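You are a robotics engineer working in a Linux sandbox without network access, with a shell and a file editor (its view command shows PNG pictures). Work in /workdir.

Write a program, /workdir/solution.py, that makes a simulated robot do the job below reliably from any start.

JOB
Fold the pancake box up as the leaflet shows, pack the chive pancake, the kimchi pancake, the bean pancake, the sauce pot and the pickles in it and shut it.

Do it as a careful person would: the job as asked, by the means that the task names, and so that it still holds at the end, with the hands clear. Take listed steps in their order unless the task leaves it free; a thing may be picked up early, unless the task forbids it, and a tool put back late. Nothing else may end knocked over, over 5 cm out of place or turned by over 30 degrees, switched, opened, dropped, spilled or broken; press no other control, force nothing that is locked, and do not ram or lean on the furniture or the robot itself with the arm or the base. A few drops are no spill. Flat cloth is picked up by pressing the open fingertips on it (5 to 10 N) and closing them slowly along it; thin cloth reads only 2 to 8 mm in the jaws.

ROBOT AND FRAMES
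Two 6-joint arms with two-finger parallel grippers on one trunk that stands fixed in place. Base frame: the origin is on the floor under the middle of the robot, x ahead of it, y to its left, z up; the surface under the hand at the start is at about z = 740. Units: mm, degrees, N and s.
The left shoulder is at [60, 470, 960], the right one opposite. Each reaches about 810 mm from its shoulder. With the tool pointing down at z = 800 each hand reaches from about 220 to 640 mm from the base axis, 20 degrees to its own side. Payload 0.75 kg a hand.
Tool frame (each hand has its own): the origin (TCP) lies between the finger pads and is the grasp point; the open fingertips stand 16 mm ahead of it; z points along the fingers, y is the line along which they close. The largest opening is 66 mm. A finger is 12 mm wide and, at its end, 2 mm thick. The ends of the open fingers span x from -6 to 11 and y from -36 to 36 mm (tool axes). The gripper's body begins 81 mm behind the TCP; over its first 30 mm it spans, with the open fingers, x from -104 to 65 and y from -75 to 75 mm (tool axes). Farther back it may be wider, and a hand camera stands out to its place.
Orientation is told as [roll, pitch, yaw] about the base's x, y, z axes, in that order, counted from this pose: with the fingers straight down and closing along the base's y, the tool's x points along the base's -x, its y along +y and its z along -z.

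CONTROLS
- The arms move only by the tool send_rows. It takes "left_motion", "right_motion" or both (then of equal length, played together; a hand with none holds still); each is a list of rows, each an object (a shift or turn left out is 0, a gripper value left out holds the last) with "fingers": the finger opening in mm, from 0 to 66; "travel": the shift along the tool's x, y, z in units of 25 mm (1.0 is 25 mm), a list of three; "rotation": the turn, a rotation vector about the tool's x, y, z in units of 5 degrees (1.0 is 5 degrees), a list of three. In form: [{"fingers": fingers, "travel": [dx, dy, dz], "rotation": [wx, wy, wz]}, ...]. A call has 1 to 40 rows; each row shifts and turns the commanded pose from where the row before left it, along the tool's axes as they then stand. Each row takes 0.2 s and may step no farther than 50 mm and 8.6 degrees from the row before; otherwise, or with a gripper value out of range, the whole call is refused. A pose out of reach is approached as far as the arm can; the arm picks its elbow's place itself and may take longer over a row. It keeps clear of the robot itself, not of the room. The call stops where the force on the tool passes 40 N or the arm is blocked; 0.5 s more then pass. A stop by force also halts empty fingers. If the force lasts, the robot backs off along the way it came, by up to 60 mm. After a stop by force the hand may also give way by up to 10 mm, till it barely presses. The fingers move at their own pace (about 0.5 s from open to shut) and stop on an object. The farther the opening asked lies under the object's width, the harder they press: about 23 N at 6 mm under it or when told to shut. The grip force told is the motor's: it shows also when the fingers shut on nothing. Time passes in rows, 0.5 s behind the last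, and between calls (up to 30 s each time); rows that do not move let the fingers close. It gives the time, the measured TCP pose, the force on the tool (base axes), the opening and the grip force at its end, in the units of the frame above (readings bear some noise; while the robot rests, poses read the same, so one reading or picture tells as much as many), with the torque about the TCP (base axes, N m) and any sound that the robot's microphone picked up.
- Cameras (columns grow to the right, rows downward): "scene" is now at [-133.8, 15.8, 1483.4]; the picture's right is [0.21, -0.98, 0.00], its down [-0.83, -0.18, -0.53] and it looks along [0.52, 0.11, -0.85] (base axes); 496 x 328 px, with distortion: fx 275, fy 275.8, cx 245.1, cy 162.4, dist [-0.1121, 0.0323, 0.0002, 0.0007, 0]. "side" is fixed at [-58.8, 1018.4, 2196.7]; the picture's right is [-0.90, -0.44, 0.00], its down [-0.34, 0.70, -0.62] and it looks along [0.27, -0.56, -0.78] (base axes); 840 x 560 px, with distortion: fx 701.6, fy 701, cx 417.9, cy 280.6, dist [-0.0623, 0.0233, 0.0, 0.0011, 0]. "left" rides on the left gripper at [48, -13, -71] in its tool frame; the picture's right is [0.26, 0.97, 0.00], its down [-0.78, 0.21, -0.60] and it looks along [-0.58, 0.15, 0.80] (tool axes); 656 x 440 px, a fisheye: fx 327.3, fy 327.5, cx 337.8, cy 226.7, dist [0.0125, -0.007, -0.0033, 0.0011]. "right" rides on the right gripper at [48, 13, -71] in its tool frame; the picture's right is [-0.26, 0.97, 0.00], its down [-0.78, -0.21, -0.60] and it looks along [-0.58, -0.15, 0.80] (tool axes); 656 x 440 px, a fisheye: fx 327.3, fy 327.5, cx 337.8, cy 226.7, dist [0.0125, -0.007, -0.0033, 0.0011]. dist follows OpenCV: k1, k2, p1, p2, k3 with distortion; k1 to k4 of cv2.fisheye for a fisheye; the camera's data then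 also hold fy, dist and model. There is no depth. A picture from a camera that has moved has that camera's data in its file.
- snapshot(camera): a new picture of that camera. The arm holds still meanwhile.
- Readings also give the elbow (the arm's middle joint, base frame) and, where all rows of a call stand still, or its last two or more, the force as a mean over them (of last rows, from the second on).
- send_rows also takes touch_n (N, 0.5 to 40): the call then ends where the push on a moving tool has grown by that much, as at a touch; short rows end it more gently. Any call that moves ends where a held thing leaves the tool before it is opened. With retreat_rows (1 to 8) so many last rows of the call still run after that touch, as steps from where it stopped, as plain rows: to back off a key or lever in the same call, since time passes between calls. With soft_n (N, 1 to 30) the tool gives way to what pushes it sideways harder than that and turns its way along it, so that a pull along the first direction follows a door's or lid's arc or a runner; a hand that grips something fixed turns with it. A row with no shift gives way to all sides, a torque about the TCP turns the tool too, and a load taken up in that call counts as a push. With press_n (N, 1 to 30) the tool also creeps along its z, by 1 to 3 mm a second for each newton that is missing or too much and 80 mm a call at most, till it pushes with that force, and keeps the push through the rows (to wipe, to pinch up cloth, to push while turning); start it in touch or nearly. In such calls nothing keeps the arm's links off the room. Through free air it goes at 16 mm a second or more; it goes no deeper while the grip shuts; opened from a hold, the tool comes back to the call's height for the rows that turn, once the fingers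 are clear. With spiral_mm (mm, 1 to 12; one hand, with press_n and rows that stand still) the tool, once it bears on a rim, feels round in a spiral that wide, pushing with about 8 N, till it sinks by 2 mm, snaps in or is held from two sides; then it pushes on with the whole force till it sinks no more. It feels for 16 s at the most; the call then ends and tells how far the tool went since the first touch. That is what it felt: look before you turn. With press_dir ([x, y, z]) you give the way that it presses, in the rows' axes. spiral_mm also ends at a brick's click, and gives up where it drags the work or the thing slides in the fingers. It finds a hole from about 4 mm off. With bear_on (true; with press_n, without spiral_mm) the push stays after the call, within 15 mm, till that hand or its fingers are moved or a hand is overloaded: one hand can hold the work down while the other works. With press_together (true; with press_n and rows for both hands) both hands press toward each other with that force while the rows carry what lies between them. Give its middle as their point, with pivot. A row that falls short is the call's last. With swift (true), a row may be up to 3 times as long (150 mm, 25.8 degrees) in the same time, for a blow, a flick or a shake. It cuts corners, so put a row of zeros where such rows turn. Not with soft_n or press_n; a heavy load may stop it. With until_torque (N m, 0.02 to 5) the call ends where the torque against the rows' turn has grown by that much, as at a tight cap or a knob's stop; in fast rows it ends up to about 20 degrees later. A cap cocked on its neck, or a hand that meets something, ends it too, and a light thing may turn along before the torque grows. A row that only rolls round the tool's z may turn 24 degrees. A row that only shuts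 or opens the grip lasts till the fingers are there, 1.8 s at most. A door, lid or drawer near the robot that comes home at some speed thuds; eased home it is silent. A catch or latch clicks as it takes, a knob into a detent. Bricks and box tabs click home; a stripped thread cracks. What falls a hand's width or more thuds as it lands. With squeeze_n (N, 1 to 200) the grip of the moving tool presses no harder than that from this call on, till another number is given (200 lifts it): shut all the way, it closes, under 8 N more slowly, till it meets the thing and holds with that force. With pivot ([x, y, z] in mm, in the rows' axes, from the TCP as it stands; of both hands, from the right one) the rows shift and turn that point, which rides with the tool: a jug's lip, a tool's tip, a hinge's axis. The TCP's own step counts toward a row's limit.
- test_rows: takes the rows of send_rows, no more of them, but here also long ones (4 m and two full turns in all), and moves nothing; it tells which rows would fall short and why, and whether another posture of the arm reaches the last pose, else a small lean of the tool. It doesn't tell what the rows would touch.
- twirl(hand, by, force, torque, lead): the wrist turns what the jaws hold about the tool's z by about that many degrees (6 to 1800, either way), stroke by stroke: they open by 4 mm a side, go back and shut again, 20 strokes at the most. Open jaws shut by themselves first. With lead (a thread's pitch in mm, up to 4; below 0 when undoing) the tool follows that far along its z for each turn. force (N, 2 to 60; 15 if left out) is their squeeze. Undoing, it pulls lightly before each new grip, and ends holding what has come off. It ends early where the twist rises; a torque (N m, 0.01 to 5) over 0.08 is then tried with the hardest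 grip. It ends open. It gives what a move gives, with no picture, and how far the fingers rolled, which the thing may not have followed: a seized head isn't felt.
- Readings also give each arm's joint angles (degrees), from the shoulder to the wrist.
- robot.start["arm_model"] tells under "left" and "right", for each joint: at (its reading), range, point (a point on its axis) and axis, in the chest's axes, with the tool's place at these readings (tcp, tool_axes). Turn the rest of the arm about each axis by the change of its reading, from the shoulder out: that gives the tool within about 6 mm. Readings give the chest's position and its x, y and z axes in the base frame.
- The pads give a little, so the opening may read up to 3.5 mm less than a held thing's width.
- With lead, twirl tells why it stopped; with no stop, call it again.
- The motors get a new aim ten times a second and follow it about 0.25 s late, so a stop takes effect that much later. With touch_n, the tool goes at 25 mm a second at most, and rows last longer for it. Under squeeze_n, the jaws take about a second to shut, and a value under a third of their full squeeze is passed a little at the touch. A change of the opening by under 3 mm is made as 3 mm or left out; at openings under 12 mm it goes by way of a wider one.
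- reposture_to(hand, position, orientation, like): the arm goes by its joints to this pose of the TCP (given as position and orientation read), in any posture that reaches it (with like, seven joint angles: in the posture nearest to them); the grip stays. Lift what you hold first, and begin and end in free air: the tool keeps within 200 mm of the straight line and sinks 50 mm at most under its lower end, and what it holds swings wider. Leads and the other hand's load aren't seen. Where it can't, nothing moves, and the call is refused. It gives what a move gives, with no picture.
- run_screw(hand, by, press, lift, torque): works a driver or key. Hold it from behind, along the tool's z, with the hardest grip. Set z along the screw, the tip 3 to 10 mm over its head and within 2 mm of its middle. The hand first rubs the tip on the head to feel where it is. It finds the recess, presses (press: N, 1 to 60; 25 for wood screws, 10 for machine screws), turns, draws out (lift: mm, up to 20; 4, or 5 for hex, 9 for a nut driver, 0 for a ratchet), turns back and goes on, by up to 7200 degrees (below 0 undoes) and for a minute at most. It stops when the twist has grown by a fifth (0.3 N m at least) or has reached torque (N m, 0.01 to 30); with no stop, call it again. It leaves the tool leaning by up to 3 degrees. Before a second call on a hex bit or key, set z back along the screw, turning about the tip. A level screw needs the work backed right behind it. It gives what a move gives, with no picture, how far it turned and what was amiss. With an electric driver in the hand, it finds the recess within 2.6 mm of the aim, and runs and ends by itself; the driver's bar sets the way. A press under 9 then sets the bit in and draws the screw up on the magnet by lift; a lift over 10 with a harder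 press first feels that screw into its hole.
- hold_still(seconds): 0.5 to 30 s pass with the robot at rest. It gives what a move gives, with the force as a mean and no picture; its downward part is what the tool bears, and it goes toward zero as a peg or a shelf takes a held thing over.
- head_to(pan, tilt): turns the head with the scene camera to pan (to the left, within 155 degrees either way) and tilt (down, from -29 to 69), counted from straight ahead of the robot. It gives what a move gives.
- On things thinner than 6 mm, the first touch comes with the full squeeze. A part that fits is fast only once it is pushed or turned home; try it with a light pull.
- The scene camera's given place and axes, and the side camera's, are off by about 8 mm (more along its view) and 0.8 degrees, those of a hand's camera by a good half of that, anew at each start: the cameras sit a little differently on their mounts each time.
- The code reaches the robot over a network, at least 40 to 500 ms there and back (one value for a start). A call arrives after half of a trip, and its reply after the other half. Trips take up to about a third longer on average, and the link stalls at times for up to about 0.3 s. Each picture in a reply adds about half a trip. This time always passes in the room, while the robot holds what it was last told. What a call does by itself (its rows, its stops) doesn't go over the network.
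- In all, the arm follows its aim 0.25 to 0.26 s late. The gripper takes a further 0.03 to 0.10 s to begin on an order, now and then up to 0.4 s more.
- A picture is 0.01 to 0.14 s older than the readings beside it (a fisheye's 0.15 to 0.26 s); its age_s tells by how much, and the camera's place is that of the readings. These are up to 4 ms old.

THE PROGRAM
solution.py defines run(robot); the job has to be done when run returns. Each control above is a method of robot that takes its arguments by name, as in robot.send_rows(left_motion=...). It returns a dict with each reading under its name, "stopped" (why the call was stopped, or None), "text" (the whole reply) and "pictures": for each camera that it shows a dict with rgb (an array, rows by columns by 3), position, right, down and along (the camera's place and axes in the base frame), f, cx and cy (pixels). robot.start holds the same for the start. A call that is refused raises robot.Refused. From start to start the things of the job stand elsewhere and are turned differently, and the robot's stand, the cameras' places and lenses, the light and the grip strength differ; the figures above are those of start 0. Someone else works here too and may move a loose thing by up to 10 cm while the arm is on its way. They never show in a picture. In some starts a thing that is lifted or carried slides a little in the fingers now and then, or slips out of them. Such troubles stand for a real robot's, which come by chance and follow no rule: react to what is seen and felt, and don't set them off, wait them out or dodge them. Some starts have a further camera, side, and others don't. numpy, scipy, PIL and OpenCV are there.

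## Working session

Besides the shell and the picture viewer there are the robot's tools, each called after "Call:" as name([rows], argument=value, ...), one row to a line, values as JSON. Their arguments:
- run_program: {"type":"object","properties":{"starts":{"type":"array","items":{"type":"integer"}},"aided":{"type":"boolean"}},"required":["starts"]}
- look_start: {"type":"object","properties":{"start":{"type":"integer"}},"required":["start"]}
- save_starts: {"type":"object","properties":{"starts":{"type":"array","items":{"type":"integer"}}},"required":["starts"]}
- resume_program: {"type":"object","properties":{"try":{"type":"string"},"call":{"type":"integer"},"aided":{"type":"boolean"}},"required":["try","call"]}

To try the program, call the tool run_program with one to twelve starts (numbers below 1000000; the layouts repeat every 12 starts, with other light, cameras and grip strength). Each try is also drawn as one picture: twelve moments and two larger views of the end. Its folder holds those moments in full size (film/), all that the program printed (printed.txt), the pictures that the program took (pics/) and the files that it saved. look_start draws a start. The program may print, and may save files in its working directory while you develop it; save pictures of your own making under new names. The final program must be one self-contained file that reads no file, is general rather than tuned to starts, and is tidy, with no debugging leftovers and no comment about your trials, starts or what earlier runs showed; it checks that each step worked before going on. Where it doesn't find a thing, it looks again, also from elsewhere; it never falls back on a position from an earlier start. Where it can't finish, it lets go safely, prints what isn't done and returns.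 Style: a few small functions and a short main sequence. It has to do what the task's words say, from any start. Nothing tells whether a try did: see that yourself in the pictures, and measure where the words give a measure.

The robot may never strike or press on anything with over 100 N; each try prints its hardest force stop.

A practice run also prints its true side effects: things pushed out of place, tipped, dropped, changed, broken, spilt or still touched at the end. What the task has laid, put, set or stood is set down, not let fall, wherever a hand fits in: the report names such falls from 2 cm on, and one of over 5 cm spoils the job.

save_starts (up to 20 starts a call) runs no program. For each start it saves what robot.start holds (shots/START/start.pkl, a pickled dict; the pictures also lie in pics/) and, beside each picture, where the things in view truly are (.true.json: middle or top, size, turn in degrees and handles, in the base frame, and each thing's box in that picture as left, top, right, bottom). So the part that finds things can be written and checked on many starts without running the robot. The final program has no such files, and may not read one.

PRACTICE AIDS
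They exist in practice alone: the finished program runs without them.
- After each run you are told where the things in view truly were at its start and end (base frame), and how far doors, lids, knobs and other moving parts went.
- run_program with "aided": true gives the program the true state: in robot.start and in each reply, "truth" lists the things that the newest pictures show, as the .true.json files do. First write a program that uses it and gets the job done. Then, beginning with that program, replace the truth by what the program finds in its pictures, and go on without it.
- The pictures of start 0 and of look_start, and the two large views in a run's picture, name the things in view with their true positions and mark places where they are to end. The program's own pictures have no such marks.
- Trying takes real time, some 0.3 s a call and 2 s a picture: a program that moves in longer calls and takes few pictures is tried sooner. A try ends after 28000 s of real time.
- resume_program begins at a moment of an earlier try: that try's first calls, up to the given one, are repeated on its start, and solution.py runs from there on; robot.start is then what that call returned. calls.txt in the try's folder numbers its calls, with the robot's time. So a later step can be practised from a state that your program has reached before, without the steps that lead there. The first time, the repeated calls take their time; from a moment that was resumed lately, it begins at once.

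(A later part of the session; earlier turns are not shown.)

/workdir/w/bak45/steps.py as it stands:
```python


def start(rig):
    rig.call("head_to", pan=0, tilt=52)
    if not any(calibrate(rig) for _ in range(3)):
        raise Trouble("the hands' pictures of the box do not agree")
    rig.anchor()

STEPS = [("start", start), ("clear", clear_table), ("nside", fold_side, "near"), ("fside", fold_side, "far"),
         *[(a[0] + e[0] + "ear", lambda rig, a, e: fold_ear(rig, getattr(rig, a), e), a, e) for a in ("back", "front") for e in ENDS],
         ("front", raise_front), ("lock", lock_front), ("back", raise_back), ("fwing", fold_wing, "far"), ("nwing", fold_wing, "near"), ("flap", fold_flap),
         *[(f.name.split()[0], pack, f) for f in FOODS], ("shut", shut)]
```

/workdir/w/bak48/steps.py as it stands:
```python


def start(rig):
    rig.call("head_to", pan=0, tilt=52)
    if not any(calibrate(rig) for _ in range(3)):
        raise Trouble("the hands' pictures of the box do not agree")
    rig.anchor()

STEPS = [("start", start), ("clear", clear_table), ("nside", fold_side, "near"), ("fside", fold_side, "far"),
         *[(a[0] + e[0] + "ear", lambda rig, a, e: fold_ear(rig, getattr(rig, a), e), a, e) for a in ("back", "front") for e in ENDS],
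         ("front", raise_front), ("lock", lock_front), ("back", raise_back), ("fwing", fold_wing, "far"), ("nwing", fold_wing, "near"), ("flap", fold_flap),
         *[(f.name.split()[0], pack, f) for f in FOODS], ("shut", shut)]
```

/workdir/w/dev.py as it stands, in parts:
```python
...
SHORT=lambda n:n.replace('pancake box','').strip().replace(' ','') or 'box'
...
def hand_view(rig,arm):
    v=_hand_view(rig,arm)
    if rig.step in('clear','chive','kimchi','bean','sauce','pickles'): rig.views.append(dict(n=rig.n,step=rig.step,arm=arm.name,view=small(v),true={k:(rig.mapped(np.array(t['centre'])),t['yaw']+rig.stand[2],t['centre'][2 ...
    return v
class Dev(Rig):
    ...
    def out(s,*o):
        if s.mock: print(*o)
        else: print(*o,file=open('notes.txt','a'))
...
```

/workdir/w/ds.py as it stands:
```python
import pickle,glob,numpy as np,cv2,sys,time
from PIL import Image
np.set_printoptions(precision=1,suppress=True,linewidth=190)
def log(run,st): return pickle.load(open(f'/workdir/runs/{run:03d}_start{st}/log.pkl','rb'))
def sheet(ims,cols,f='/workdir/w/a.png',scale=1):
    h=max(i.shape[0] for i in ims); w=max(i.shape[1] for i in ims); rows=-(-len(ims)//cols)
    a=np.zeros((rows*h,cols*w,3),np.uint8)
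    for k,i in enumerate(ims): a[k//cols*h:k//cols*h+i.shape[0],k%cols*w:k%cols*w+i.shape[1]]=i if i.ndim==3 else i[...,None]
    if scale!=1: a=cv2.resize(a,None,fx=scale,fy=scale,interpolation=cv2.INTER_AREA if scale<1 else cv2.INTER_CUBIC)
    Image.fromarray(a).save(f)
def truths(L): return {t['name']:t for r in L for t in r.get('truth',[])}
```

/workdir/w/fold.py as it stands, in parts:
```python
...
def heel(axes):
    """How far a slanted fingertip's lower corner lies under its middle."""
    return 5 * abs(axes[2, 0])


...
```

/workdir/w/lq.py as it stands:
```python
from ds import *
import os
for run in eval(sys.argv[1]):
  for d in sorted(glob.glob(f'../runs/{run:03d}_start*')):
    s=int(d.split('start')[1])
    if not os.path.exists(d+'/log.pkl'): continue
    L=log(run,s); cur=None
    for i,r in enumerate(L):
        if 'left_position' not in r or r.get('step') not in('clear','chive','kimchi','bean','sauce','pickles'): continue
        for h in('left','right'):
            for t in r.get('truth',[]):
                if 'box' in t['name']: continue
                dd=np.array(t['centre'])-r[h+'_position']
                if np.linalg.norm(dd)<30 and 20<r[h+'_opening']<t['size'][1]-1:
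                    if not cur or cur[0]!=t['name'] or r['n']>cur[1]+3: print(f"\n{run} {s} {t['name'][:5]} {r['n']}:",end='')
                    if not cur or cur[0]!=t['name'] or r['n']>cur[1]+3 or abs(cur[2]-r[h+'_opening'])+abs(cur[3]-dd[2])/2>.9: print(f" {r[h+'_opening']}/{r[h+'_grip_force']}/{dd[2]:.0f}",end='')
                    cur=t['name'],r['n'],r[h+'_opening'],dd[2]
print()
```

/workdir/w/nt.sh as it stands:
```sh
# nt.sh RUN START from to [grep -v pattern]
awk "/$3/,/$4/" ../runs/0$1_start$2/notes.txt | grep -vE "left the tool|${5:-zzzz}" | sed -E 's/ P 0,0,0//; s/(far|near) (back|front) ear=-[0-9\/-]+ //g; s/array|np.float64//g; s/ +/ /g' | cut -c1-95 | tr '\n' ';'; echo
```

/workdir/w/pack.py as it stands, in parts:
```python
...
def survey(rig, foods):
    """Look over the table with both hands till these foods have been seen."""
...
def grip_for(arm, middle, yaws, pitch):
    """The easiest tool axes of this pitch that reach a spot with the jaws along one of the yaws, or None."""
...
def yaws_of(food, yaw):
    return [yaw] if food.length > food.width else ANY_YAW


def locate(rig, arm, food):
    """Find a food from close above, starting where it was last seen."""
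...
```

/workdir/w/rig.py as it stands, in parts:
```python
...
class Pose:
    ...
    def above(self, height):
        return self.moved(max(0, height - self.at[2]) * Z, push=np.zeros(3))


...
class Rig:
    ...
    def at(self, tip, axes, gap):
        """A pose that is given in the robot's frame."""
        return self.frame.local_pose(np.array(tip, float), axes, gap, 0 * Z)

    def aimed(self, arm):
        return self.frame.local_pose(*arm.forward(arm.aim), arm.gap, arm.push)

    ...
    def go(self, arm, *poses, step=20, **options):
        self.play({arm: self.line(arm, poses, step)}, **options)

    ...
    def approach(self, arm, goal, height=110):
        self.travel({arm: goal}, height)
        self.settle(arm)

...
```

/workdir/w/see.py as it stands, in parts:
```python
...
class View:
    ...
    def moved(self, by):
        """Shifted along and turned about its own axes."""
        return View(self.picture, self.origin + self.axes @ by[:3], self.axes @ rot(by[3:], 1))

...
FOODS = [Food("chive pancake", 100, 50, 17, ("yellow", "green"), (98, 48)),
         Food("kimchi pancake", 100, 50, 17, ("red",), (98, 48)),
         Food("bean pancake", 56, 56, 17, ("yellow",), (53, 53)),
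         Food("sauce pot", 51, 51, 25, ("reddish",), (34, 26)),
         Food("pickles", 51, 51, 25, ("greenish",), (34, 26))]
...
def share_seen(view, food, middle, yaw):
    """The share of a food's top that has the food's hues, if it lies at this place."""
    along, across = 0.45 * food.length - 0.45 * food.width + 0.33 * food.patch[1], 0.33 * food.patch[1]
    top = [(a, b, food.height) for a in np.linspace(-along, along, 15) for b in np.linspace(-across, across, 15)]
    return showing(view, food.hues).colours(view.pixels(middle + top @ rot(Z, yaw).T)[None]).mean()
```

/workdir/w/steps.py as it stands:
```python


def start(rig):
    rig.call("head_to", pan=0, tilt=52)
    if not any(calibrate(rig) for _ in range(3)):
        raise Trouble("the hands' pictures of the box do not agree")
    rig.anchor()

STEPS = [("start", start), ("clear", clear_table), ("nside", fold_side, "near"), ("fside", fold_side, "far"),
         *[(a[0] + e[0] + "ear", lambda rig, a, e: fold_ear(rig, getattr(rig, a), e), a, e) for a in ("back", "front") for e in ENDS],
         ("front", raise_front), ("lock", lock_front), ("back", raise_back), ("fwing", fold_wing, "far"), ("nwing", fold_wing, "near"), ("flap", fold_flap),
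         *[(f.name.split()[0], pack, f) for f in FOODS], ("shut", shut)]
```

```bash
cd /workdir/w; for s in 135 134 140; do sh nt.sh 53 $s "== kimchi" "TROUBLE" "look" | sed -E 's/ box [-0-9,]+//g' | cut -c1-1500; done
```

```text
459 == kimchi t=1132;467 locate bean pancake (([-0.6, 0.8, 0. ]), (0.8));472 there 0.87;473 down e 1,1,1 F 2,0,3 g66;474 grip 50.4 1.8;476 holding 0.87 50.4 2.6;480 holding 0.87 50.4 2.1;482 set e -2,2,0 F -1,0,2 g50;487 locate bean pancake (([-2.8, -1.6, 0. ]), (1.1));495 locate bean pancake (([0.1, 0.4, 0. ]), (1.4));501 there 0.87;502 down e 2,1,1 F 1,0,3 g66;503 grip 50.1 2.7;505 holding 0.88 50.1 2.8;509 holding 0.87 50.1 2.3;514 set e -1,-2,-1 F 0,0,4 g50;519 locate bean pancake (([-3.5, 2.5, 0. ]), (0.7));527 locate bean pancake (([ 0.5, -0. , 0. ]), (1.0));533 there 0.87;534 down e 1,0,1 F 1,0,3 g66;535 grip 49.9 2.6;537 holding 0.88 49.9 2.1;541 holding 0.89 49.9 2.8;546 set e -1,-1,1 F 1,1,2 g50;551 locate bean pancake (([-1., 1., 0.]), (0.7));559 locate bean pancake (([-0.3, 0.2, 0. ]), (1.4));565 there 0.86;566 down e 0,2,0 F 1,0,2 g66;567 grip 49.7 2.5;569 holding 0.86 50.6 4.1;573 holding 0.87 49.7 2.7;578 set e -2,-1,-1 F 0,0,2 g50;583 locate bean pancake (([-2.5, 1. , 0. ]), (2.0));591 locate bean pancake (([ 1. , -0.5, 0. ]), (2.0));597 there 0.86;598 down e -1,0,1 F 3,0,2 g66;599 grip 49.9 2.2;601 holding 0.87 49.9 2.0;605 holding 0.87 49.9 1.8;610 set e -1,-1,-1 F 1,1,3 g50;615 locate bean pancake (([2., 0., 0.]), (0.7));623 locate bean pancake (([-0.3, -0.2, 0. ]), (1.4));629 there 0.87;630 down e -1,-1,0 F 2,0,2 g66;631 grip 49.9 2.5;633 holding 0.87 49.9 2.0;637 holding 0.84 49.9 2.6;642 set e 0,-1,0 F 1,0,1 g50;647 locate bean pancake (([ 1.8, -0.7, 0. 
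450 == kimchi t=1146;459 locate bean pancake (([1.9, 0.6, 0. ]), (1.6));464 there 0.88;465 down e -2,-1,-1 F 1,0,2 g66;466 grip 50.2 2.5;468 holding 0.90 48.7 2.9;472 holding 0.90 48.7 3.2;476 set e -2,0,-2 F -1,0,1 g49;481 locate bean pancake (([-0.2, -0.7, 0. ]), (1.4));489 locate bean pancake (([-0. , -0.5, 0. ]), (1.4));495 there 0.90;496 down e -2,-1,0 F -4,-1,2 g66;497 grip 48.5 2.8;499 holding 0.90 48.5 2.3;503 holding 0.90 48.5 3.2;508 set e -1,-1,0 F 1,0,1 g48;513 locate bean pancake (([2.5, 0. , 0. ]), (2.0));521 locate bean pancake (([0., 0., 0.]), (2.0));527 there 0.89;528 down e -1,-1,-1 F 1,0,3 g66;529 grip 47.8 1.9;532 holding 0.89 48.0 1.7;536 holding 0.89 48.0 1.4;541 set e 2,-1,2 F 1,1,3 g48;547 locate bean pancake (([2.5, 0. , 0. ]), (3.0));556 locate bean pancake (([0., 0., 0.]), (3.0));562 there 0.90;563 down e -1,-1,1 F 0,0,2 g66;565 grip 48.0 1.4;567 holding 0.90 48.0 1.5; 569 heard: thud;571 holding 0.09 47.3 0.0;577 locate bean pancake (([ 5., -2., 0.]), (3.0));586 locate bean pancake (([-0.5, 0. , 0. ]), (3.5));590 there 0.87;591 down e -1,-1,-1 F 0,-1,2 g66;592 grip 47.8 1.9;594 holding 0.50 47.5 0.1;598 holding 0.05 47.5 0.0;604 locate bean pancake (([-0.5, -3.5, 0. ]), (3.5));613 locate bean pancake (([0.5, 0.5, 0. ]), (3.5));619 there 0.90;620 down e -4,-1,-2 F -2,0,2 g66;622 grip 47.8 1.2;624 holding 0.89 47.8 1.5;628 holding 0.90 47.8 2.0;631 set e -1,0,0 F -1,0,1 g48;637 locate bean pancake (([ 1.5, -1.5, 0. ]), (3.5));637 TROUBLE the bean pan
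429 == kimchi t=1074;437 locate bean pancake (([-1., 2., 0.]), (2.0));443 there 0.86;444 down e 0,-1,0 F 0,-1,3 g66;445 grip 50.7 2.4;447 holding 0.55 50.7 0.1;451 holding 0.17 47.6 0.0;457 locate bean pancake (([ 1.9, -1.8, 0. ]), (2.0));466 locate bean pancake (([0.1, 0.3, 0. ]), (2.0));472 there 0.86;473 down e 1,0,0 F 1,0,2 g66;474 grip 47.2 3.1;476 holding 0.87 47.2 2.9;480 holding 0.87 47.2 3.2;485 set e -2,-1,0 F 1,1,2 g47;491 locate bean pancake (([-1.5, 1.5, 0. ]), (2.0));500 locate bean pancake (([ 0.4, -0.8, 0. ]), (1.8));503 there 0.87;504 down e -1,0,0 F 1,1,3 g66;505 grip 48.4 2.2;507 holding 0.63 48.0 0.0;511 holding 0.13 48.0 0.1;517 locate bean pancake (([ 2.4, -1.4, 0. ]), (4.2));526 locate bean pancake (([0.2, 0.5, 0. ]), (3.8));532 there 0.86;533 down e -1,-1,0 F 1,1,2 g66;535 grip 47.6 2.0;537 holding 0.86 47.6 1.1;541 holding 0.86 47.6 1.6;546 set e 0,-1,0 F 1,1,3 g48;552 locate bean pancake (([1., 0., 0.]), (3.0));561 locate bean pancake (([0., 0., 0.]), (3.0));567 there 0.87;568 down e 1,0,0 F 1,1,3 g66;570 grip 48.0 1.2;572 holding 0.87 48.0 2.2;576 holding 0.87 48.0 1.2;581 set e 0,0,0 F 0,0,2 g48;587 locate bean pancake (([ 0.3, -0.2, 0. ]), (3.0));596 locate bean pancake (([0.7, 0.2, 0. ]), (3.0));599 there 0.89;600 down e 0,-1,0 F 0,1,3 g66;602 grip 48.0 1.1;604 holding 0.85 48.0 1.6;608 holding 0.86 48.0 1.6;611 set e -1,-2,0 F 0,-1,2 g48;617 locate bean pancake (([0., 1., 0.]), (3.0));617 TROUBLE the bean pancake does not get into the box;
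```

```bash
cd /workdir/w; for d in ../runs/053_start*; do echo -n "${d#*start}: "; grep -E " (grip [0-9]|holding|there|== (clear|chive|kimchi|bean|sauce|pickles))" $d/notes.txt | sed -E 's/ box .*//; s/^[0-9]+ //; s/ t=.*//; s/there /t/; s/holding /h/; s/grip /g/; s/== /=/' | tr '\n' ';' | cut -c1-600; echo; done
```

```text
132: 
133: t0.70;g47.3 5.0;h0.80 47.3 5.4;h0.75 47.3 5.0;t0.79;g47.3 5.0;h0.74 47.3 4.9;h0.74 47.3 5.0;=clear;t0.97;g43.8 3.2;h0.87 43.8 3.3;h0.42 43.8 3.3;=chive;t0.06;t0.77;g44.0 2.9;h0.68 44.0 2.8;h0.61 44.0 2.7;=kimchi;t0.84;g50.8 2.8;h0.89 50.6 2.7;h0.85 50.6 1.7;t0.85;g49.5 2.9;h0.88 49.5 2.1;h0.87 49.5 2.6;t0.90;g49.9 2.6;h0.86 49.7 2.9;h0.87 49.7 2.7;t0.85;g48.8 4.1;h0.88 48.6 3.1;h0.87 48.6 3.0;t0.87;g48.6 3.1;h0.87 48.6 2.7;h0.86 48.6 2.6;t0.84;g51.9 2.2;h0.89 51.0 1.9;h0.86 50.6 1.4;

134: t0.77;g46.8 3.9;h0.79 46.8 3.5;h0.78 46.8 3.8;=clear;t0.90;g43.9 3.4;h0.66 43.9 3.1;h0.56 43.9 2.6;=chive;t0.91;g42.7 1.4;h0.90 42.7 1.9;h0.62 42.7 1.2;=kimchi;t0.88;g50.2 2.5;h0.90 48.7 2.9;h0.90 48.7 3.2;t0.90;g48.5 2.8;h0.90 48.5 2.3;h0.90 48.5 3.2;t0.89;g47.8 1.9;h0.89 48.0 1.7;h0.89 48.0 1.4;t0.90;g48.0 1.4;h0.90 48.0 1.5;h0.09 47.3 0.0;t0.87;g47.8 1.9;h0.50 47.5 0.1;h0.05 47.5 0.0;t0.90;g47.8 1.2;h0.89 47.8 1.5;h0.90 47.8 2.0;

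135: t0.79;g47.8 5.0;h0.72 47.8 4.6;h0.75 47.8 4.7;=clear;t0.95;g44.9 2.3;h0.97 44.9 2.1;h0.66 44.9 2.0;=chive;t0.86;g43.7 3.2;h0.96 43.7 3.4;h0.72 43.7 2.9;=kimchi;t0.87;g50.4 1.8;h0.87 50.4 2.6;h0.87 50.4 2.1;t0.87;g50.1 2.7;h0.88 50.1 2.8;h0.87 50.1 2.3;t0.87;g49.9 2.6;h0.88 49.9 2.1;h0.89 49.9 2.8;t0.86;g49.7 2.5;h0.86 50.6 4.1;h0.87 49.7 2.7;t0.86;g49.9 2.2;h0.87 49.9 2.0;h0.87 49.9 1.8;t0.87;g49.9 2.5;h0.87 49.9 2.0;h0.84 49.9 2.6;

136: t0.75;g46.5 4.0;h0.79 46.5 4.8;h0.80 46.5 5.0;t0.82;g49.5 5.3;h0.79 49.5 5.2;h0.47 49.5 5.2;=clear;t0.97;g44.1 3.5;h0.86 44.1 2.8;h0.79 44.1 2.5;=chive;t0.85;g47.1 3.0;h0.82 42.9 4.2;h0.64 42.9 4.2;=kimchi;t0.86;g48.0 2.2;h0.85 48.0 1.1;h0.61 48.0 1.9;=bean;t0.76;g46.8 3.3;h0.80 46.8 3.6;h0.81 46.8 3.6;=sauce;t0.82;g47.7 4.1;h0.57 47.7 4.4;h0.80 47.7 4.3;=pickles;

137: t0.78;g47.6 5.0;h0.82 47.6 4.9;h0.81 47.6 3.9;=clear;t0.91;g44.0 2.4;h0.87 44.0 2.8;h0.77 44.0 2.0;=chive;t0.87;g44.0 2.2;h0.86 43.6 2.7;h0.80 44.0 2.3;=kimchi;t0.88;g54.0 2.9;h0.87 50.4 2.9;h0.88 49.2 3.0;t0.89;g49.6 2.6;h0.87 49.2 2.1;h0.87 49.2 2.5;t0.88;g49.6 2.4;h0.88 48.8 2.3;h0.86 48.8 2.6;t0.89;g50.8 1.9;h0.86 48.8 2.4;h0.86 48.8 2.8;t0.88;g51.2 3.2;h0.89 49.2 2.1;h0.88 48.8 2.5;t0.87;g49.2 2.6;h0.86 49.2 2.9;h0.86 49.2 2.6;

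138: t0.87;g49.0 3.0;h0.84 49.0 2.9;h0.84 49.0 2.5;t0.74;g46.8 5.2;h0.77 46.8 5.3;h0.77 46.8 6.0;=clear;t0.88;g44.3 2.3;h0.76 44.3 2.5;h0.60 44.3 2.9;=chive;t0.79;g43.6 4.2;h0.67 43.2 4.0;h0.66 43.2 3.9;=kimchi;t0.85;g48.6 3.2;h0.85 48.6 3.6;h0.85 48.6 3.4;t0.87;g48.2 1.9;h0.59 47.2 0.0;h0.16 47.2 0.0;t0.86;g48.2 2.1;h0.86 48.2 2.0;h0.86 48.2 2.0;t0.88;g47.9 1.9;h0.85 47.9 1.7;h0.87 47.9 2.0;t0.87;g47.5 1.9;h0.89 47.5 2.5;h0.87 47.5 1.7;t0.85;g47.9 1.3;h0.86 47.9 2.0;h0.86 47.9 1.6;

139: t1.00;g43.2 3.5;h0.98 43.2 3.0;h0.94 43.2 3.0;t0.86;g48.2 2.4;h0.86 47.8 1.9;h0.86 47.8 2.0;=clear;t0.99;g43.3 2.7;h0.86 43.3 2.9;h0.89 43.3 3.1;=chive;t0.95;g43.2 3.5;h1.00 43.2 3.6;h0.86 43.2 2.9;=kimchi;t0.89;g48.0 2.5;h0.78 47.8 1.8;h0.65 47.8 1.1;=bean;t0.76;g49.3 4.1;h0.84 49.3 4.4;h0.82 49.3 4.0;t0.74;g47.1 5.0;h0.76 47.1 3.8;h0.76 47.1 3.7;=sauce;t0.77;g46.5 4.5;h0.77 46.5 5.1;h0.74 46.5 3.7;=pickles;

140: =clear;t0.86;g43.3 2.8;h0.71 43.3 3.6;h0.34 43.3 3.2;=chive;t0.71;g43.3 3.3;h0.59 43.3 3.3;h0.52 43.3 3.2;=kimchi;t0.86;g50.7 2.4;h0.55 50.7 0.1;h0.17 47.6 0.0;t0.86;g47.2 3.1;h0.87 47.2 2.9;h0.87 47.2 3.2;t0.87;g48.4 2.2;h0.63 48.0 0.0;h0.13 48.0 0.1;t0.86;g47.6 2.0;h0.86 47.6 1.1;h0.86 47.6 1.6;t0.87;g48.0 1.2;h0.87 48.0 2.2;h0.87 48.0 1.2;t0.89;g48.0 1.1;h0.85 48.0 1.6;h0.86 48.0 1.6;

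141: t0.77;g48.2 3.7;h0.77 48.2 4.2;h0.76 48.2 4.3;=clear;t0.97;g43.1 3.4;h0.94 43.1 3.1;h0.40 43.1 3.1;=chive;t0.79;g43.1 3.1;h0.82 43.1 3.0;h0.67 43.1 3.0;=kimchi;t0.89;g48.7 3.6;h0.90 48.7 2.8;h0.89 48.7 2.7;t0.84;g48.4 3.0;h0.88 48.4 3.2;h0.88 48.4 3.1;t0.87;g48.2 1.8;h0.88 48.2 1.5;h0.88 48.2 2.0;t0.87;g47.9 1.6;h0.87 47.9 1.5;h0.87 47.9 1.7;t0.85;g47.3 1.1;h0.57 47.9 0.0;h0.17 47.9 0.1;t0.89;g47.6 1.8;h0.88 47.6 2.2;h0.86 47.6 2.1;

142: t0.89;g43.4 3.9;h0.71 42.8 0.0;h0.11 42.8 0.1;t0.90;g42.6 2.6;h0.88 42.6 2.6;h0.89 42.6 3.4;t0.87;g44.2 2.9;h0.88 44.2 2.5;h0.93 44.2 3.2;=clear;

143: t0.74;g48.0 4.7;h0.81 48.0 5.4;h0.79 48.0 5.4;t0.79;g47.4 5.3;h0.82 47.4 4.9;h0.85 47.4 4.8;=clear;t0.96;g45.3 2.4;h0.90 45.0 2.0;h0.65 45.0 2.2;=chive;t0.94;g44.3 2.8;h0.99 44.3 2.7;h0.74 44.3 2.9;=kimchi;t0.88;g50.2 1.9;h0.87 50.2 2.1;h0.88 50.2 2.7;t0.89;g50.2 3.1;h0.86 50.2 2.3;h0.89 50.2 2.3;t0.89;g50.2 2.6;h0.87 50.2 2.9;h0.55 50.2 2.4;=bean;t0.73;g48.4 2.9;h0.79 48.4 2.8;h0.80 48.4 3.2;=sauce;t0.84;g46.5 3.3;h0.81 46.5 2.9;h0.66 45.6 3.1;=pickles;
```

```bash
cd /workdir/w; export OMP_NUM_THREADS=1; cat lp.py; sh nt.sh 53 134 "== chive" "== kimchi" "look" | sed -E 's/ box [-0-9,]+//g'; python3 - <<'E'
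from ds import *
L=log(53,134); last=None
for r in L:
    for t in r.get('truth',[]):
        if t['name'].startswith('kimchi'):
            v=({k:t[k] for k in t if k not in('name','box','boxes','seen')})
            if v!=last: print(r['n'],r['step'],str(v)[:150],r.get('left_opening'),r.get('left_grip_force'),r.get('left_position'))
            last=v
E
```

```text
from ds import *
# lp.py run start step food : grip log
run,s=int(sys.argv[1]),int(sys.argv[2]); L=log(run,s); N={int(l.split()[0]):' '.join(l.split()[1:4]) for l in open(f'../runs/{run:03d}_start{s}/notes.txt') if l[0].isdigit() and '==' not in l}
h=sys.argv[5] if len(sys.argv)>5 else 'left'; k=0
for r in L:
    if r['step']==sys.argv[3] and h+'_opening' in r and (r[h+'_opening']<63 or 'down' in N.get(r['n'],'')):
        t=[t for t in r.get('truth',[]) if sys.argv[4] in t['name']]
        print(r['n'],N.get(r['n'],'')[:16],r[h+'_opening'],r[h+'_grip_force'],np.round(r[h+'_position']),*[(x['centre'],x['yaw'],x['tilt'],x['size']) for x in t]); k+=1
        if k>int(sys.argv[6] if len(sys.argv)>6 else 14): break
415 == chive t=1088;424 locate kimchi pancake (([-0.1, 3.6, 0. ]), (2.2));430 there 0.91;431 down e -1,1,-1 F 0,0,2 g66;433 grip 42.7 1.4;435 holding 0.90 42.7 1.9;439 holding 0.62 42.7 1.2;444 set e 3,-3,1 F -1,1,2 g43;450 locate kimchi pancake (([2.6, 0.7, 0. ]), (2.0));450 == kimchi t=1146;
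0  {'centre': [463.0, 398.0, 748.0], 'size': [100.0, 50.0, 17.0], 'yaw': 125.0, 'tilt': 0, 'foot_top_z': [740.0, 757.0]} 66.0 0.0 [423.2, 226.1, 981.2]
432 kimchi {'centre': [461.0, 397.0, 749.0], 'size': [100.0, 50.0, 17.0], 'yaw': 126.0, 'tilt': 0, 'foot_top_z': [740.0, 757.0]} 42.7 2.2 [462.0, 397.0, 758.0]
433 kimchi {'centre': [461.0, 397.0, 749.0], 'size': [100.0, 50.0, 17.0], 'yaw': 125.0, 'tilt': 0, 'foot_top_z': [740.0, 757.0]} 42.7 1.4 [461.9, 396.8, 758.0]
434 kimchi {'centre': [463.0, 397.0, 771.0], 'size': [100.0, 50.0, 17.0], 'yaw': 125.0, 'tilt': 1, 'foot_top_z': [762.0, 781.0]} 42.7 1.9 [463.9, 396.1, 780.9]
436 kimchi {'centre': [466.0, 396.0, 833.0], 'size': [100.0, 50.0, 17.0], 'yaw': 125.0, 'tilt': 1, 'foot_top_z': [823.0, 842.0]} 42.7 2.2 [466.1, 395.3, 842.2]
437 kimchi {'centre': [357.0, 20.0, 831.0], 'size': [100.0, 50.0, 17.0], 'yaw': 90.0, 'tilt': 1, 'foot_top_z': [822.0, 841.0]} 42.7 1.4 [355.2, 18.3, 843.1]
438 kimchi {'centre': [357.0, 19.0, 815.0], 'size': [100.0, 50.0, 17.0], 'yaw': 90.0, 'tilt': 1, 'foot_top_z': [806.0, 825.0]} 42.7 1.2 [355.8, 17.6, 826.9]
440 kimchi {'centre': [357.0, 21.0, 811.0], 'size': [100.0, 50.0, 17.0], 'yaw': 90.0, 'tilt': 1, 'foot_top_z': [801.0, 820.0]} 42.7 1.3 [355.4, 19.2, 822.4]
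441 kimchi {'centre': [359.0, 23.0, 810.0], 'size': [100.0, 50.0, 17.0], 'yaw': 90.0, 'tilt': 1, 'foot_top_z': [801.0, 819.0]} 42.7 1.8 [357.3, 21.6, 821.3]
442 kimchi {'centre': [360.0, 25.0, 809.0], 'size': [100.0, 50.0, 17.0], 'yaw': 90.0, 'tilt': 1, 'foot_top_z': [800.0, 819.0]} 42.7 2.1 [358.2, 23.0, 821.0]
443 kimchi {'centre': [359.0, 26.0, 761.0], 'size': [100.0, 50.0, 17.0], 'yaw': 90.0, 'tilt': 1, 'foot_top_z': [751.0, 770.0]} 42.7 1.6 [358.1, 23.7, 772.0]
444 kimchi {'centre': [360.0, 25.0, 752.0], 'size': [100.0, 50.0, 17.0], 'yaw': 90.0, 'tilt': 0, 'foot_top_z': [743.0, 760.0]} 42.7 2.3 [358.6, 23.4, 762.8]
445 kimchi {'centre': [360.0, 25.0, 751.0], 'size': [100.0, 50.0, 17.0], 'yaw': 90.0, 'tilt': 0, 'foot_top_z': [743.0, 760.0]} 53.5 0.1 [358.6, 23.6, 762.4]
```

```bash
cd /workdir/w; export OMP_NUM_THREADS=1; for d in ../runs/053_start*; do grep -B1 -A2 "STOP" $d/notes.txt | grep -B1 -E "grip [0-9]|holding" | grep -v '^--' | sed -E 's/ box .*//' | tr '\n' ';' | sed "s/^/${d#*start}: /" | sed -E 's/ +/ /g; s/stopped in //g' | cut -c1-700; echo; done | grep .; grep -E "^ *(431|432|433)" ../runs/053_start134/calls.txt | cut -c1-400; python3 -c "
from ds import *
for r in log(53,134):
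    if r['n']==432: print(r['stopped'])"
```

```text
134: STOP 396 row 8 (left hand): the held thing left the tool; the commanded pose is now the ;397 grip 43.9 3.4;399 holding 0.66 43.9 3.1; STOP 433 row 2 (left hand): the held thing left the tool; the commanded pose is now the ;433 grip 42.7 1.4;435 holding 0.90 42.7 1.9;529 grip 47.8 1.9; STOP 530 row 1 (left hand): the held thing left the tool; the commanded pose is now the ;532 holding 0.89 48.0 1.7;536 holding 0.89 48.0 1.4; STOP 564 row 7 (left hand): the held thing left the tool; the commanded pose is now the ;565 grip 48.0 1.4;567 holding 0.90 48.0 1.5; STOP 592 row 9 (left hand): the held thing left the tool; the commanded pose is now the ;592 grip 47.8 1.9;594 holding 0.50 47.5 0.1;
136: STOP 513 row 9 (left hand): the held thing left the tool; the commanded pose is now the ;513 grip 48.0 2.2;515 holding 0.85 48.0 1.1;
138: STOP 509 row 9 (left hand): the held thing left the tool; the commanded pose is now the ;509 grip 48.2 1.9;511 holding 0.59 47.2 0.0; STOP 535 row 7 (left hand): the held thing left the tool; the commanded pose is now the ;536 grip 48.2 2.1;538 holding 0.86 48.2 2.0; STOP 568 row 7 (left hand): the held thing left the tool; the commanded pose is now the ;569 grip 47.9 1.9;571 holding 0.85 47.9 1.7; STOP 603 row 6 (left hand): the held thing left the tool; the commanded pose is now the ;604 grip 47.5 1.9;606 holding 0.89 47.5 2.5;
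139: 71 grip 48.2 2.4; STOP 72 row 1 (left hand): the held thing left the tool; the commanded pose is now the ;74 holding 0.86 47.8 1.9;78 holding 0.86 47.8 2.0; STOP 512 row 1 (left hand): the held thing left the tool; the commanded pose is now the ;512 grip 48.0 2.5;514 holding 0.78 47.8 1.8;
140: STOP 445 row 9 (left hand): the held thing left the tool; the commanded pose is now the ;445 grip 50.7 2.4;447 holding 0.55 50.7 0.1; STOP 474 row 9 (left hand): the held thing left the tool; the commanded pose is now the ;474 grip 47.2 3.1;476 holding 0.87 47.2 2.9; STOP 505 row 9 (left hand): the held thing left the tool; the commanded pose is now the ;505 grip 48.4 2.2;507 holding 0.63 48.0 0.0; STOP 534 row 8 (left hand): the held thing left the tool; the commanded pose is now the ;535 grip 47.6 2.0;537 holding 0.86 47.6 1.1; STOP 569 row 6 (left hand): the held thing left the tool; the commanded pose is now the ;570 grip 48.0 1.2;572 holding 0.87 48.0 2.2; STOP 601 row 6 (left hand
141: STOP 487 row 8 (left hand): the held thing left the tool; the commanded pose is now the ;488 grip 48.4 3.0;490 holding 0.88 48.4 3.2; STOP 522 row 9 (left hand): the held thing left the tool; the commanded pose is now the ;522 grip 48.2 1.8;524 holding 0.88 48.2 1.5; STOP 557 row 1 (left hand): the held thing left the tool; the commanded pose is now the ;558 grip 47.9 1.6;560 holding 0.87 47.9 1.5; STOP 592 row 6 (left hand): the held thing left the tool; the commanded pose is now the ;593 grip 47.3 1.1;595 holding 0.57 47.9 0.0; STOP 622 row 7 (left hand): the held thing left the tool; the commanded pose is now the ;623 grip 47.6 1.8;625 holding 0.88 47.6 2.2;
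142: 45 grip 43.4 3.9; STOP 46 row 5 (left hand): the held thing left the tool; the commanded pose is now the ;47 holding 0.71 42.8 0.0;51 holding 0.11 42.8 0.1; STOP 63 row 7 (left hand): the held thing left the tool; the commanded pose is now the ;64 grip 42.6 2.6;66 holding 0.88 42.6 2.6;
431 1114.2 s send_rows
432 1117.8 s send_rows
433 1119.2 s send_rows
stopped in row 7 (left hand): the held thing left the tool; the commanded pose is now the measured one
```

```bash
cd /workdir/w; export OMP_NUM_THREADS=1; grep -A14 "^def take_hold" ../runs/048_start120/solution.py; for s in 120 128; do python3 lp.py 48 $s chive chive left 9 | cut -c1-60; sh nt.sh 48 $s "== flap" "== chive" look >/dev/null; awk '/== flap/,/== chive/' ../runs/048_start$s/notes.txt | grep STOP | cut -c1-40; done; python3 lq.py 45,47,48 | cut -c1-420
```

```text
def take_hold(rig, arm, food):
    """Close the jaws step by step till they feel the food. Tells whether they do."""
    around = rig.aimed(arm)
    for gap in food.width - np.arange(-1, 15, 3.1):
        rig.go(arm, around.moved(0, gap=gap), wait=3, squeeze_n=5)
        rig.say(f'step {gap:.1f} {arm.opening:.1f} {arm.grip:.1f}')  #DEV
        if arm.grip > 1.8:
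            return True
    return arm.grip > 0.6


def carry(rig, arm, food, goal, yaws, steepest):
    """Pick a food up and set it down at `goal`. Tells whether the arm reaches both places."""
    middle, yaw = rig.foods[food]
    for pitch in range(0, steepest + 1, 4):
462  0.0 23.6 [ 401.    1. 1022.] ([299.0, 345.0, 748.0], -3
463  0.0 23.1 [ 401.    0. 1025.] ([299.0, 345.0, 748.0], -3
476 down 8 e 65.8 0.1 [296. 341. 761.] ([299.0, 345.0, 748.0
477 step 51.0 51.8 51.8 0.0 [296. 342. 759.] ([298.0, 344.0,
478 step 47.9 47.9 47.9 1.1 [295. 341. 759.] ([298.0, 343.0,
479 step 44.8 45.5 45.5 0.8 [295. 341. 759.] ([299.0, 343.0,
480 step 41.7 42.0 42.0 0.1 [295. 341. 759.] ([298.0, 343.0,
481 step 38.6 39.5 39.5 2.7 [295. 341. 759.] ([298.0, 342.0,
482  38.8 2.9 [297. 342. 838.] ([301.0, 342.0, 826.0], -35.0
483  38.8 2.1 [419.  86. 842.] ([420.0, 87.0, 830.0], -82.0,
  STOP 479 stopped in row 4 (left hand):
  STOP 480 stopped in row 4 (left hand):
  STOP 481 stopped in row 4 (left hand):
411  0.0 0.0 [ 393.    0. 1016.] ([370.0, 399.0, 748.0], 118
412  0.0 0.0 [ 393.    1. 1018.] ([370.0, 399.0, 748.0], 118
425 down 8 e 66.0 0.0 [370. 397. 760.] ([370.0, 399.0, 748.0
426 step 51.0 51.0 51.0 0.1 [368. 397. 760.] ([369.0, 398.0,
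427 step 47.9 46.2 46.2 1.7 [368. 397. 760.] ([369.0, 398.0,
428 step 44.8 45.1 45.1 2.1 [368. 397. 760.] ([369.0, 398.0,
429  45.1 0.0 [369. 397. 837.] ([369.0, 397.0, 748.0], 118.0
430  45.1 0.1 [436.  55. 836.] ([369.0, 397.0, 748.0], 118.0
431  45.1 0.1 [441.  29. 837.] ([369.0, 397.0, 748.0], 118.0
432 carried 0.2 e 45.1 0.2 [442.  29. 824.] ([369.0, 397.0, 
  STOP 492 stopped in row 4 (left hand):

45 101 sauce 45: 47.7/6.1/-13
45 103 chive 56: 42.6/3.7/-9
45 103 bean  79: 47.8/4.0/-10
45 103 bean  94: 47.8/4.0/-10
45 103 bean  106: 48.7/3.0/-11
45 103 chive 499: 44.1/2.0/-11
45 103 kimch 530: 44.7/3.5/-8
45 103 bean  559: 49.9/2.3/-12
45 106 chive 45: 44.2/2.0/-10
45 106 kimch 65: 43.2/3.2/-10
45 108 sauce 45: 47.5/4.5/-13
45 108 pickl 67: 47.2/4.0/-11
45 110 sauce 45: 46.4/4.7/-11 46.1/4.0/-10
45 110 chive 532: 43.2/3.7/-11
45 110 kimch 562: 44.4/2.4/-13 44.4/2.7/-15
45 110 bean  591: 45.8/10.7/-9
45 110 bean  612: 48.7/3.5/-8
45 110 bean  641: 47.8/3.5/-11
45 110 bean  662: 49.0/2.5/-10
45 110 bean  688: 47.0/3.9/-10
45 110 bean  709: 47.6/4.2/-10
47 110 chive 488: 48.1/0.4/-12 45.8/1.9/-12 44.7/1.5/-19 44.9/1.7/-17
47 110 kimch 522: 47.3/0.7/-11 44.4/2.4/-12
47 110 bean  554: 53.4/0.0/-14 51.3/2.0/-15 51.0/1.3/-18
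47 110 sauce 588: 48.4/0.0/-12 46.1/5.0/-10 45.8/3.4/-8
47 110 pickl 619: 48.1/3.8/-14
48 120 sauce 53: 48.3/4.3/-14
48 120 pickl 102: 47.9/0.3/-11 44.4/25.2/-10
48 120 chive 478: 47.9/1.1/-11 45.5/0.8/-10 42.0/0.1/-11 39.5/2.7/-10 38.8/2.9/-12
48 120 kimch 516: 48.3/0.8/-10 45.1/1.6/-10 42.3/2.3/-11
48 120 bean  547: 52.1/1.1/-15 51.1/1.3/-15 47.9/1.8/-16 45.1/2.7/-15
48 120 sauce 581: 49.0/0.8/-14 47.9/4.8/-14
48 120 pickl 611: 47.9/0.0/-12 46.5/3.6/-11
48 121 sauce 51: 48.4/1.2/-14
48 121 pickl 73: 48.8/0.6/-15
48 121 chive 457: 48.4/0.6/-10 44.9/0.9/-10 42.5/2.3/-9 42.5/2.1/-14
48 123 pickl 52: 48.9/1.4/-13
48 124 sauce 46: 49.0/0.2/-12 46.4/4.4/-12
48 124 pickl 68: 48.2/3.6/-14
48 128 chive 427: 46.2/1.7/-11 45.1/2.1/-12
48 128 chive 490: 47.3/0.6/-11 44.2/1.5/-11 42.2/2.0/-11 42.2/2.1/-1 41.7/0.8/11
```

```bash
cd /workdir/w; export OMP_NUM_THREADS=1; python3 -c "
from ds import *
for r in log(53,134):
    if r['n'] in(435,432): print(list(r.keys())); print(r['text'][:300] if r['n']==435 else '')
for r in log(48,120):
    if 100<=r['n']<=108: print(r['n'],r.get('t'),r.get('right_opening'),r.get('right_grip_force'),r.get('stopped'))
"; sed -n 101,106p ../runs/048_start120/calls.txt; grep -E "^10[0-6] " ../runs/048_start120/notes.txt
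```

```text
['stopped', 'text', 't', 'left_position', 'left_orientation', 'left_force', 'left_mean force', 'left_moment', 'left_opening', 'left_grip_force', 'left_joint angles', 'left_elbow', 'right_position', 'right_orientation', 'right_force', 'right_mean force', 'right_moment', 'right_opening', 'right_grip_force', 'right_joint angles', 'right_elbow', "left joints allow a turn about the tool's z of", "right joints allow a turn about the tool's z of", 'chest position', 'chest axes', 'head pan, tilt', 'stopped in row 7 (left hand)', 'truth', 'n', 'step', 'aim', 'q']

['stopped', 'text', 'taken', 'truth', 'n', 'step', 'aim', 'q']
taken
100 139.0 66.1 0.1 None
101 141.2 51.1 0.1 None
102 142.6 47.9 0.3 None
103 144.1 44.4 25.2 stopped in row 4 (right hand): the held thing left the tool; the commanded pose is now the measured one
104 145.7 44.4 25.4 None
105 147.0 44.4 25.4 None
106 148.2 44.4 25.1 None
107 None None None None
108 149.2 44.4 25.7 None
101 141.2 s send_rows
102 142.6 s send_rows
103 144.1 s send_rows
104 145.7 s send_rows
105 147.0 s send_rows
106 148.2 s send_rows
100 down 0 e -2,0,-1 P 0,0,0 F 2,-1,3 g66
101 step 52.0 51.1 0.1
102 step 48.9 47.9 0.3
103 step 45.8 44.4 25.2
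106 carried 25.1 e 1,-1,11 P 0,0,0 F 2,1,-5 g44
```

```bash
cd /workdir/w; export OMP_NUM_THREADS=1; cat > x3.py <<'E'

def trial(rig):
    survey(rig,FOODS[:3])
    odd=rig.truth['box']['centre'][0]>425
    for food,how in zip(FOODS,('P2','P1','Z') if odd else ('Z','P2','P2')):
        arm=rig.arms[0]; middle,yaw=locate(rig,arm,food)
        take=next(a for p in range(0,49,4) if (a:=grip_for(arm,middle,yaws_of(food,yaw),p)) is not None)
        grip=rig.at(middle+max(3,3+heel(take))*Z+8*take[:,2]*[1,1,0],take,66)
        rig.approach(arm,grip.moved(25*Z),60)
        if share_seen(hand_view(rig,arm),food,*rig.foods[food])<.55: continue
        rig.go(arm,grip,step=8); w=food.width; out=[]
        for i in range(14):
            n=rig.n
            if how=='Z': rig.go(arm,grip.moved(0,gap=0),wait=8,squeeze_n=4); k=1
            else:
                gaps=[w+2,w-3,w-7.5] if how=='P2' else [w+2,w-7.5]; k=len(gaps)
                for g in gaps: rig.go(arm,grip.moved(0,gap=g),wait=1,squeeze_n=200)
            o=f'{arm.opening:.1f}/{arm.grip:.1f}'+'*'*sum(bool(r.get('stopped')) for r in rig.log[n-rig.n:])
            if i%4==0:
                rig.go(arm,rig.aimed(arm).moved(14*Z),step=6); o+=f"^{rig.truth[SHORT(food.name)]['centre'][2]-748:.0f}"; rig.go(arm,rig.aimed(arm).moved(-14*Z),step=6)
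            out.append(o); rig.go(arm,grip.moved(0,gap=w+8),wait=2,squeeze_n=200)
        print(food.name[:5],how,*out)
        rig.go(arm,grip.above(70))
STEPS=[STEPS[0],('x',trial)]
E
python3 mk.py steps.py+x3.py
```

```text
(no output)
```

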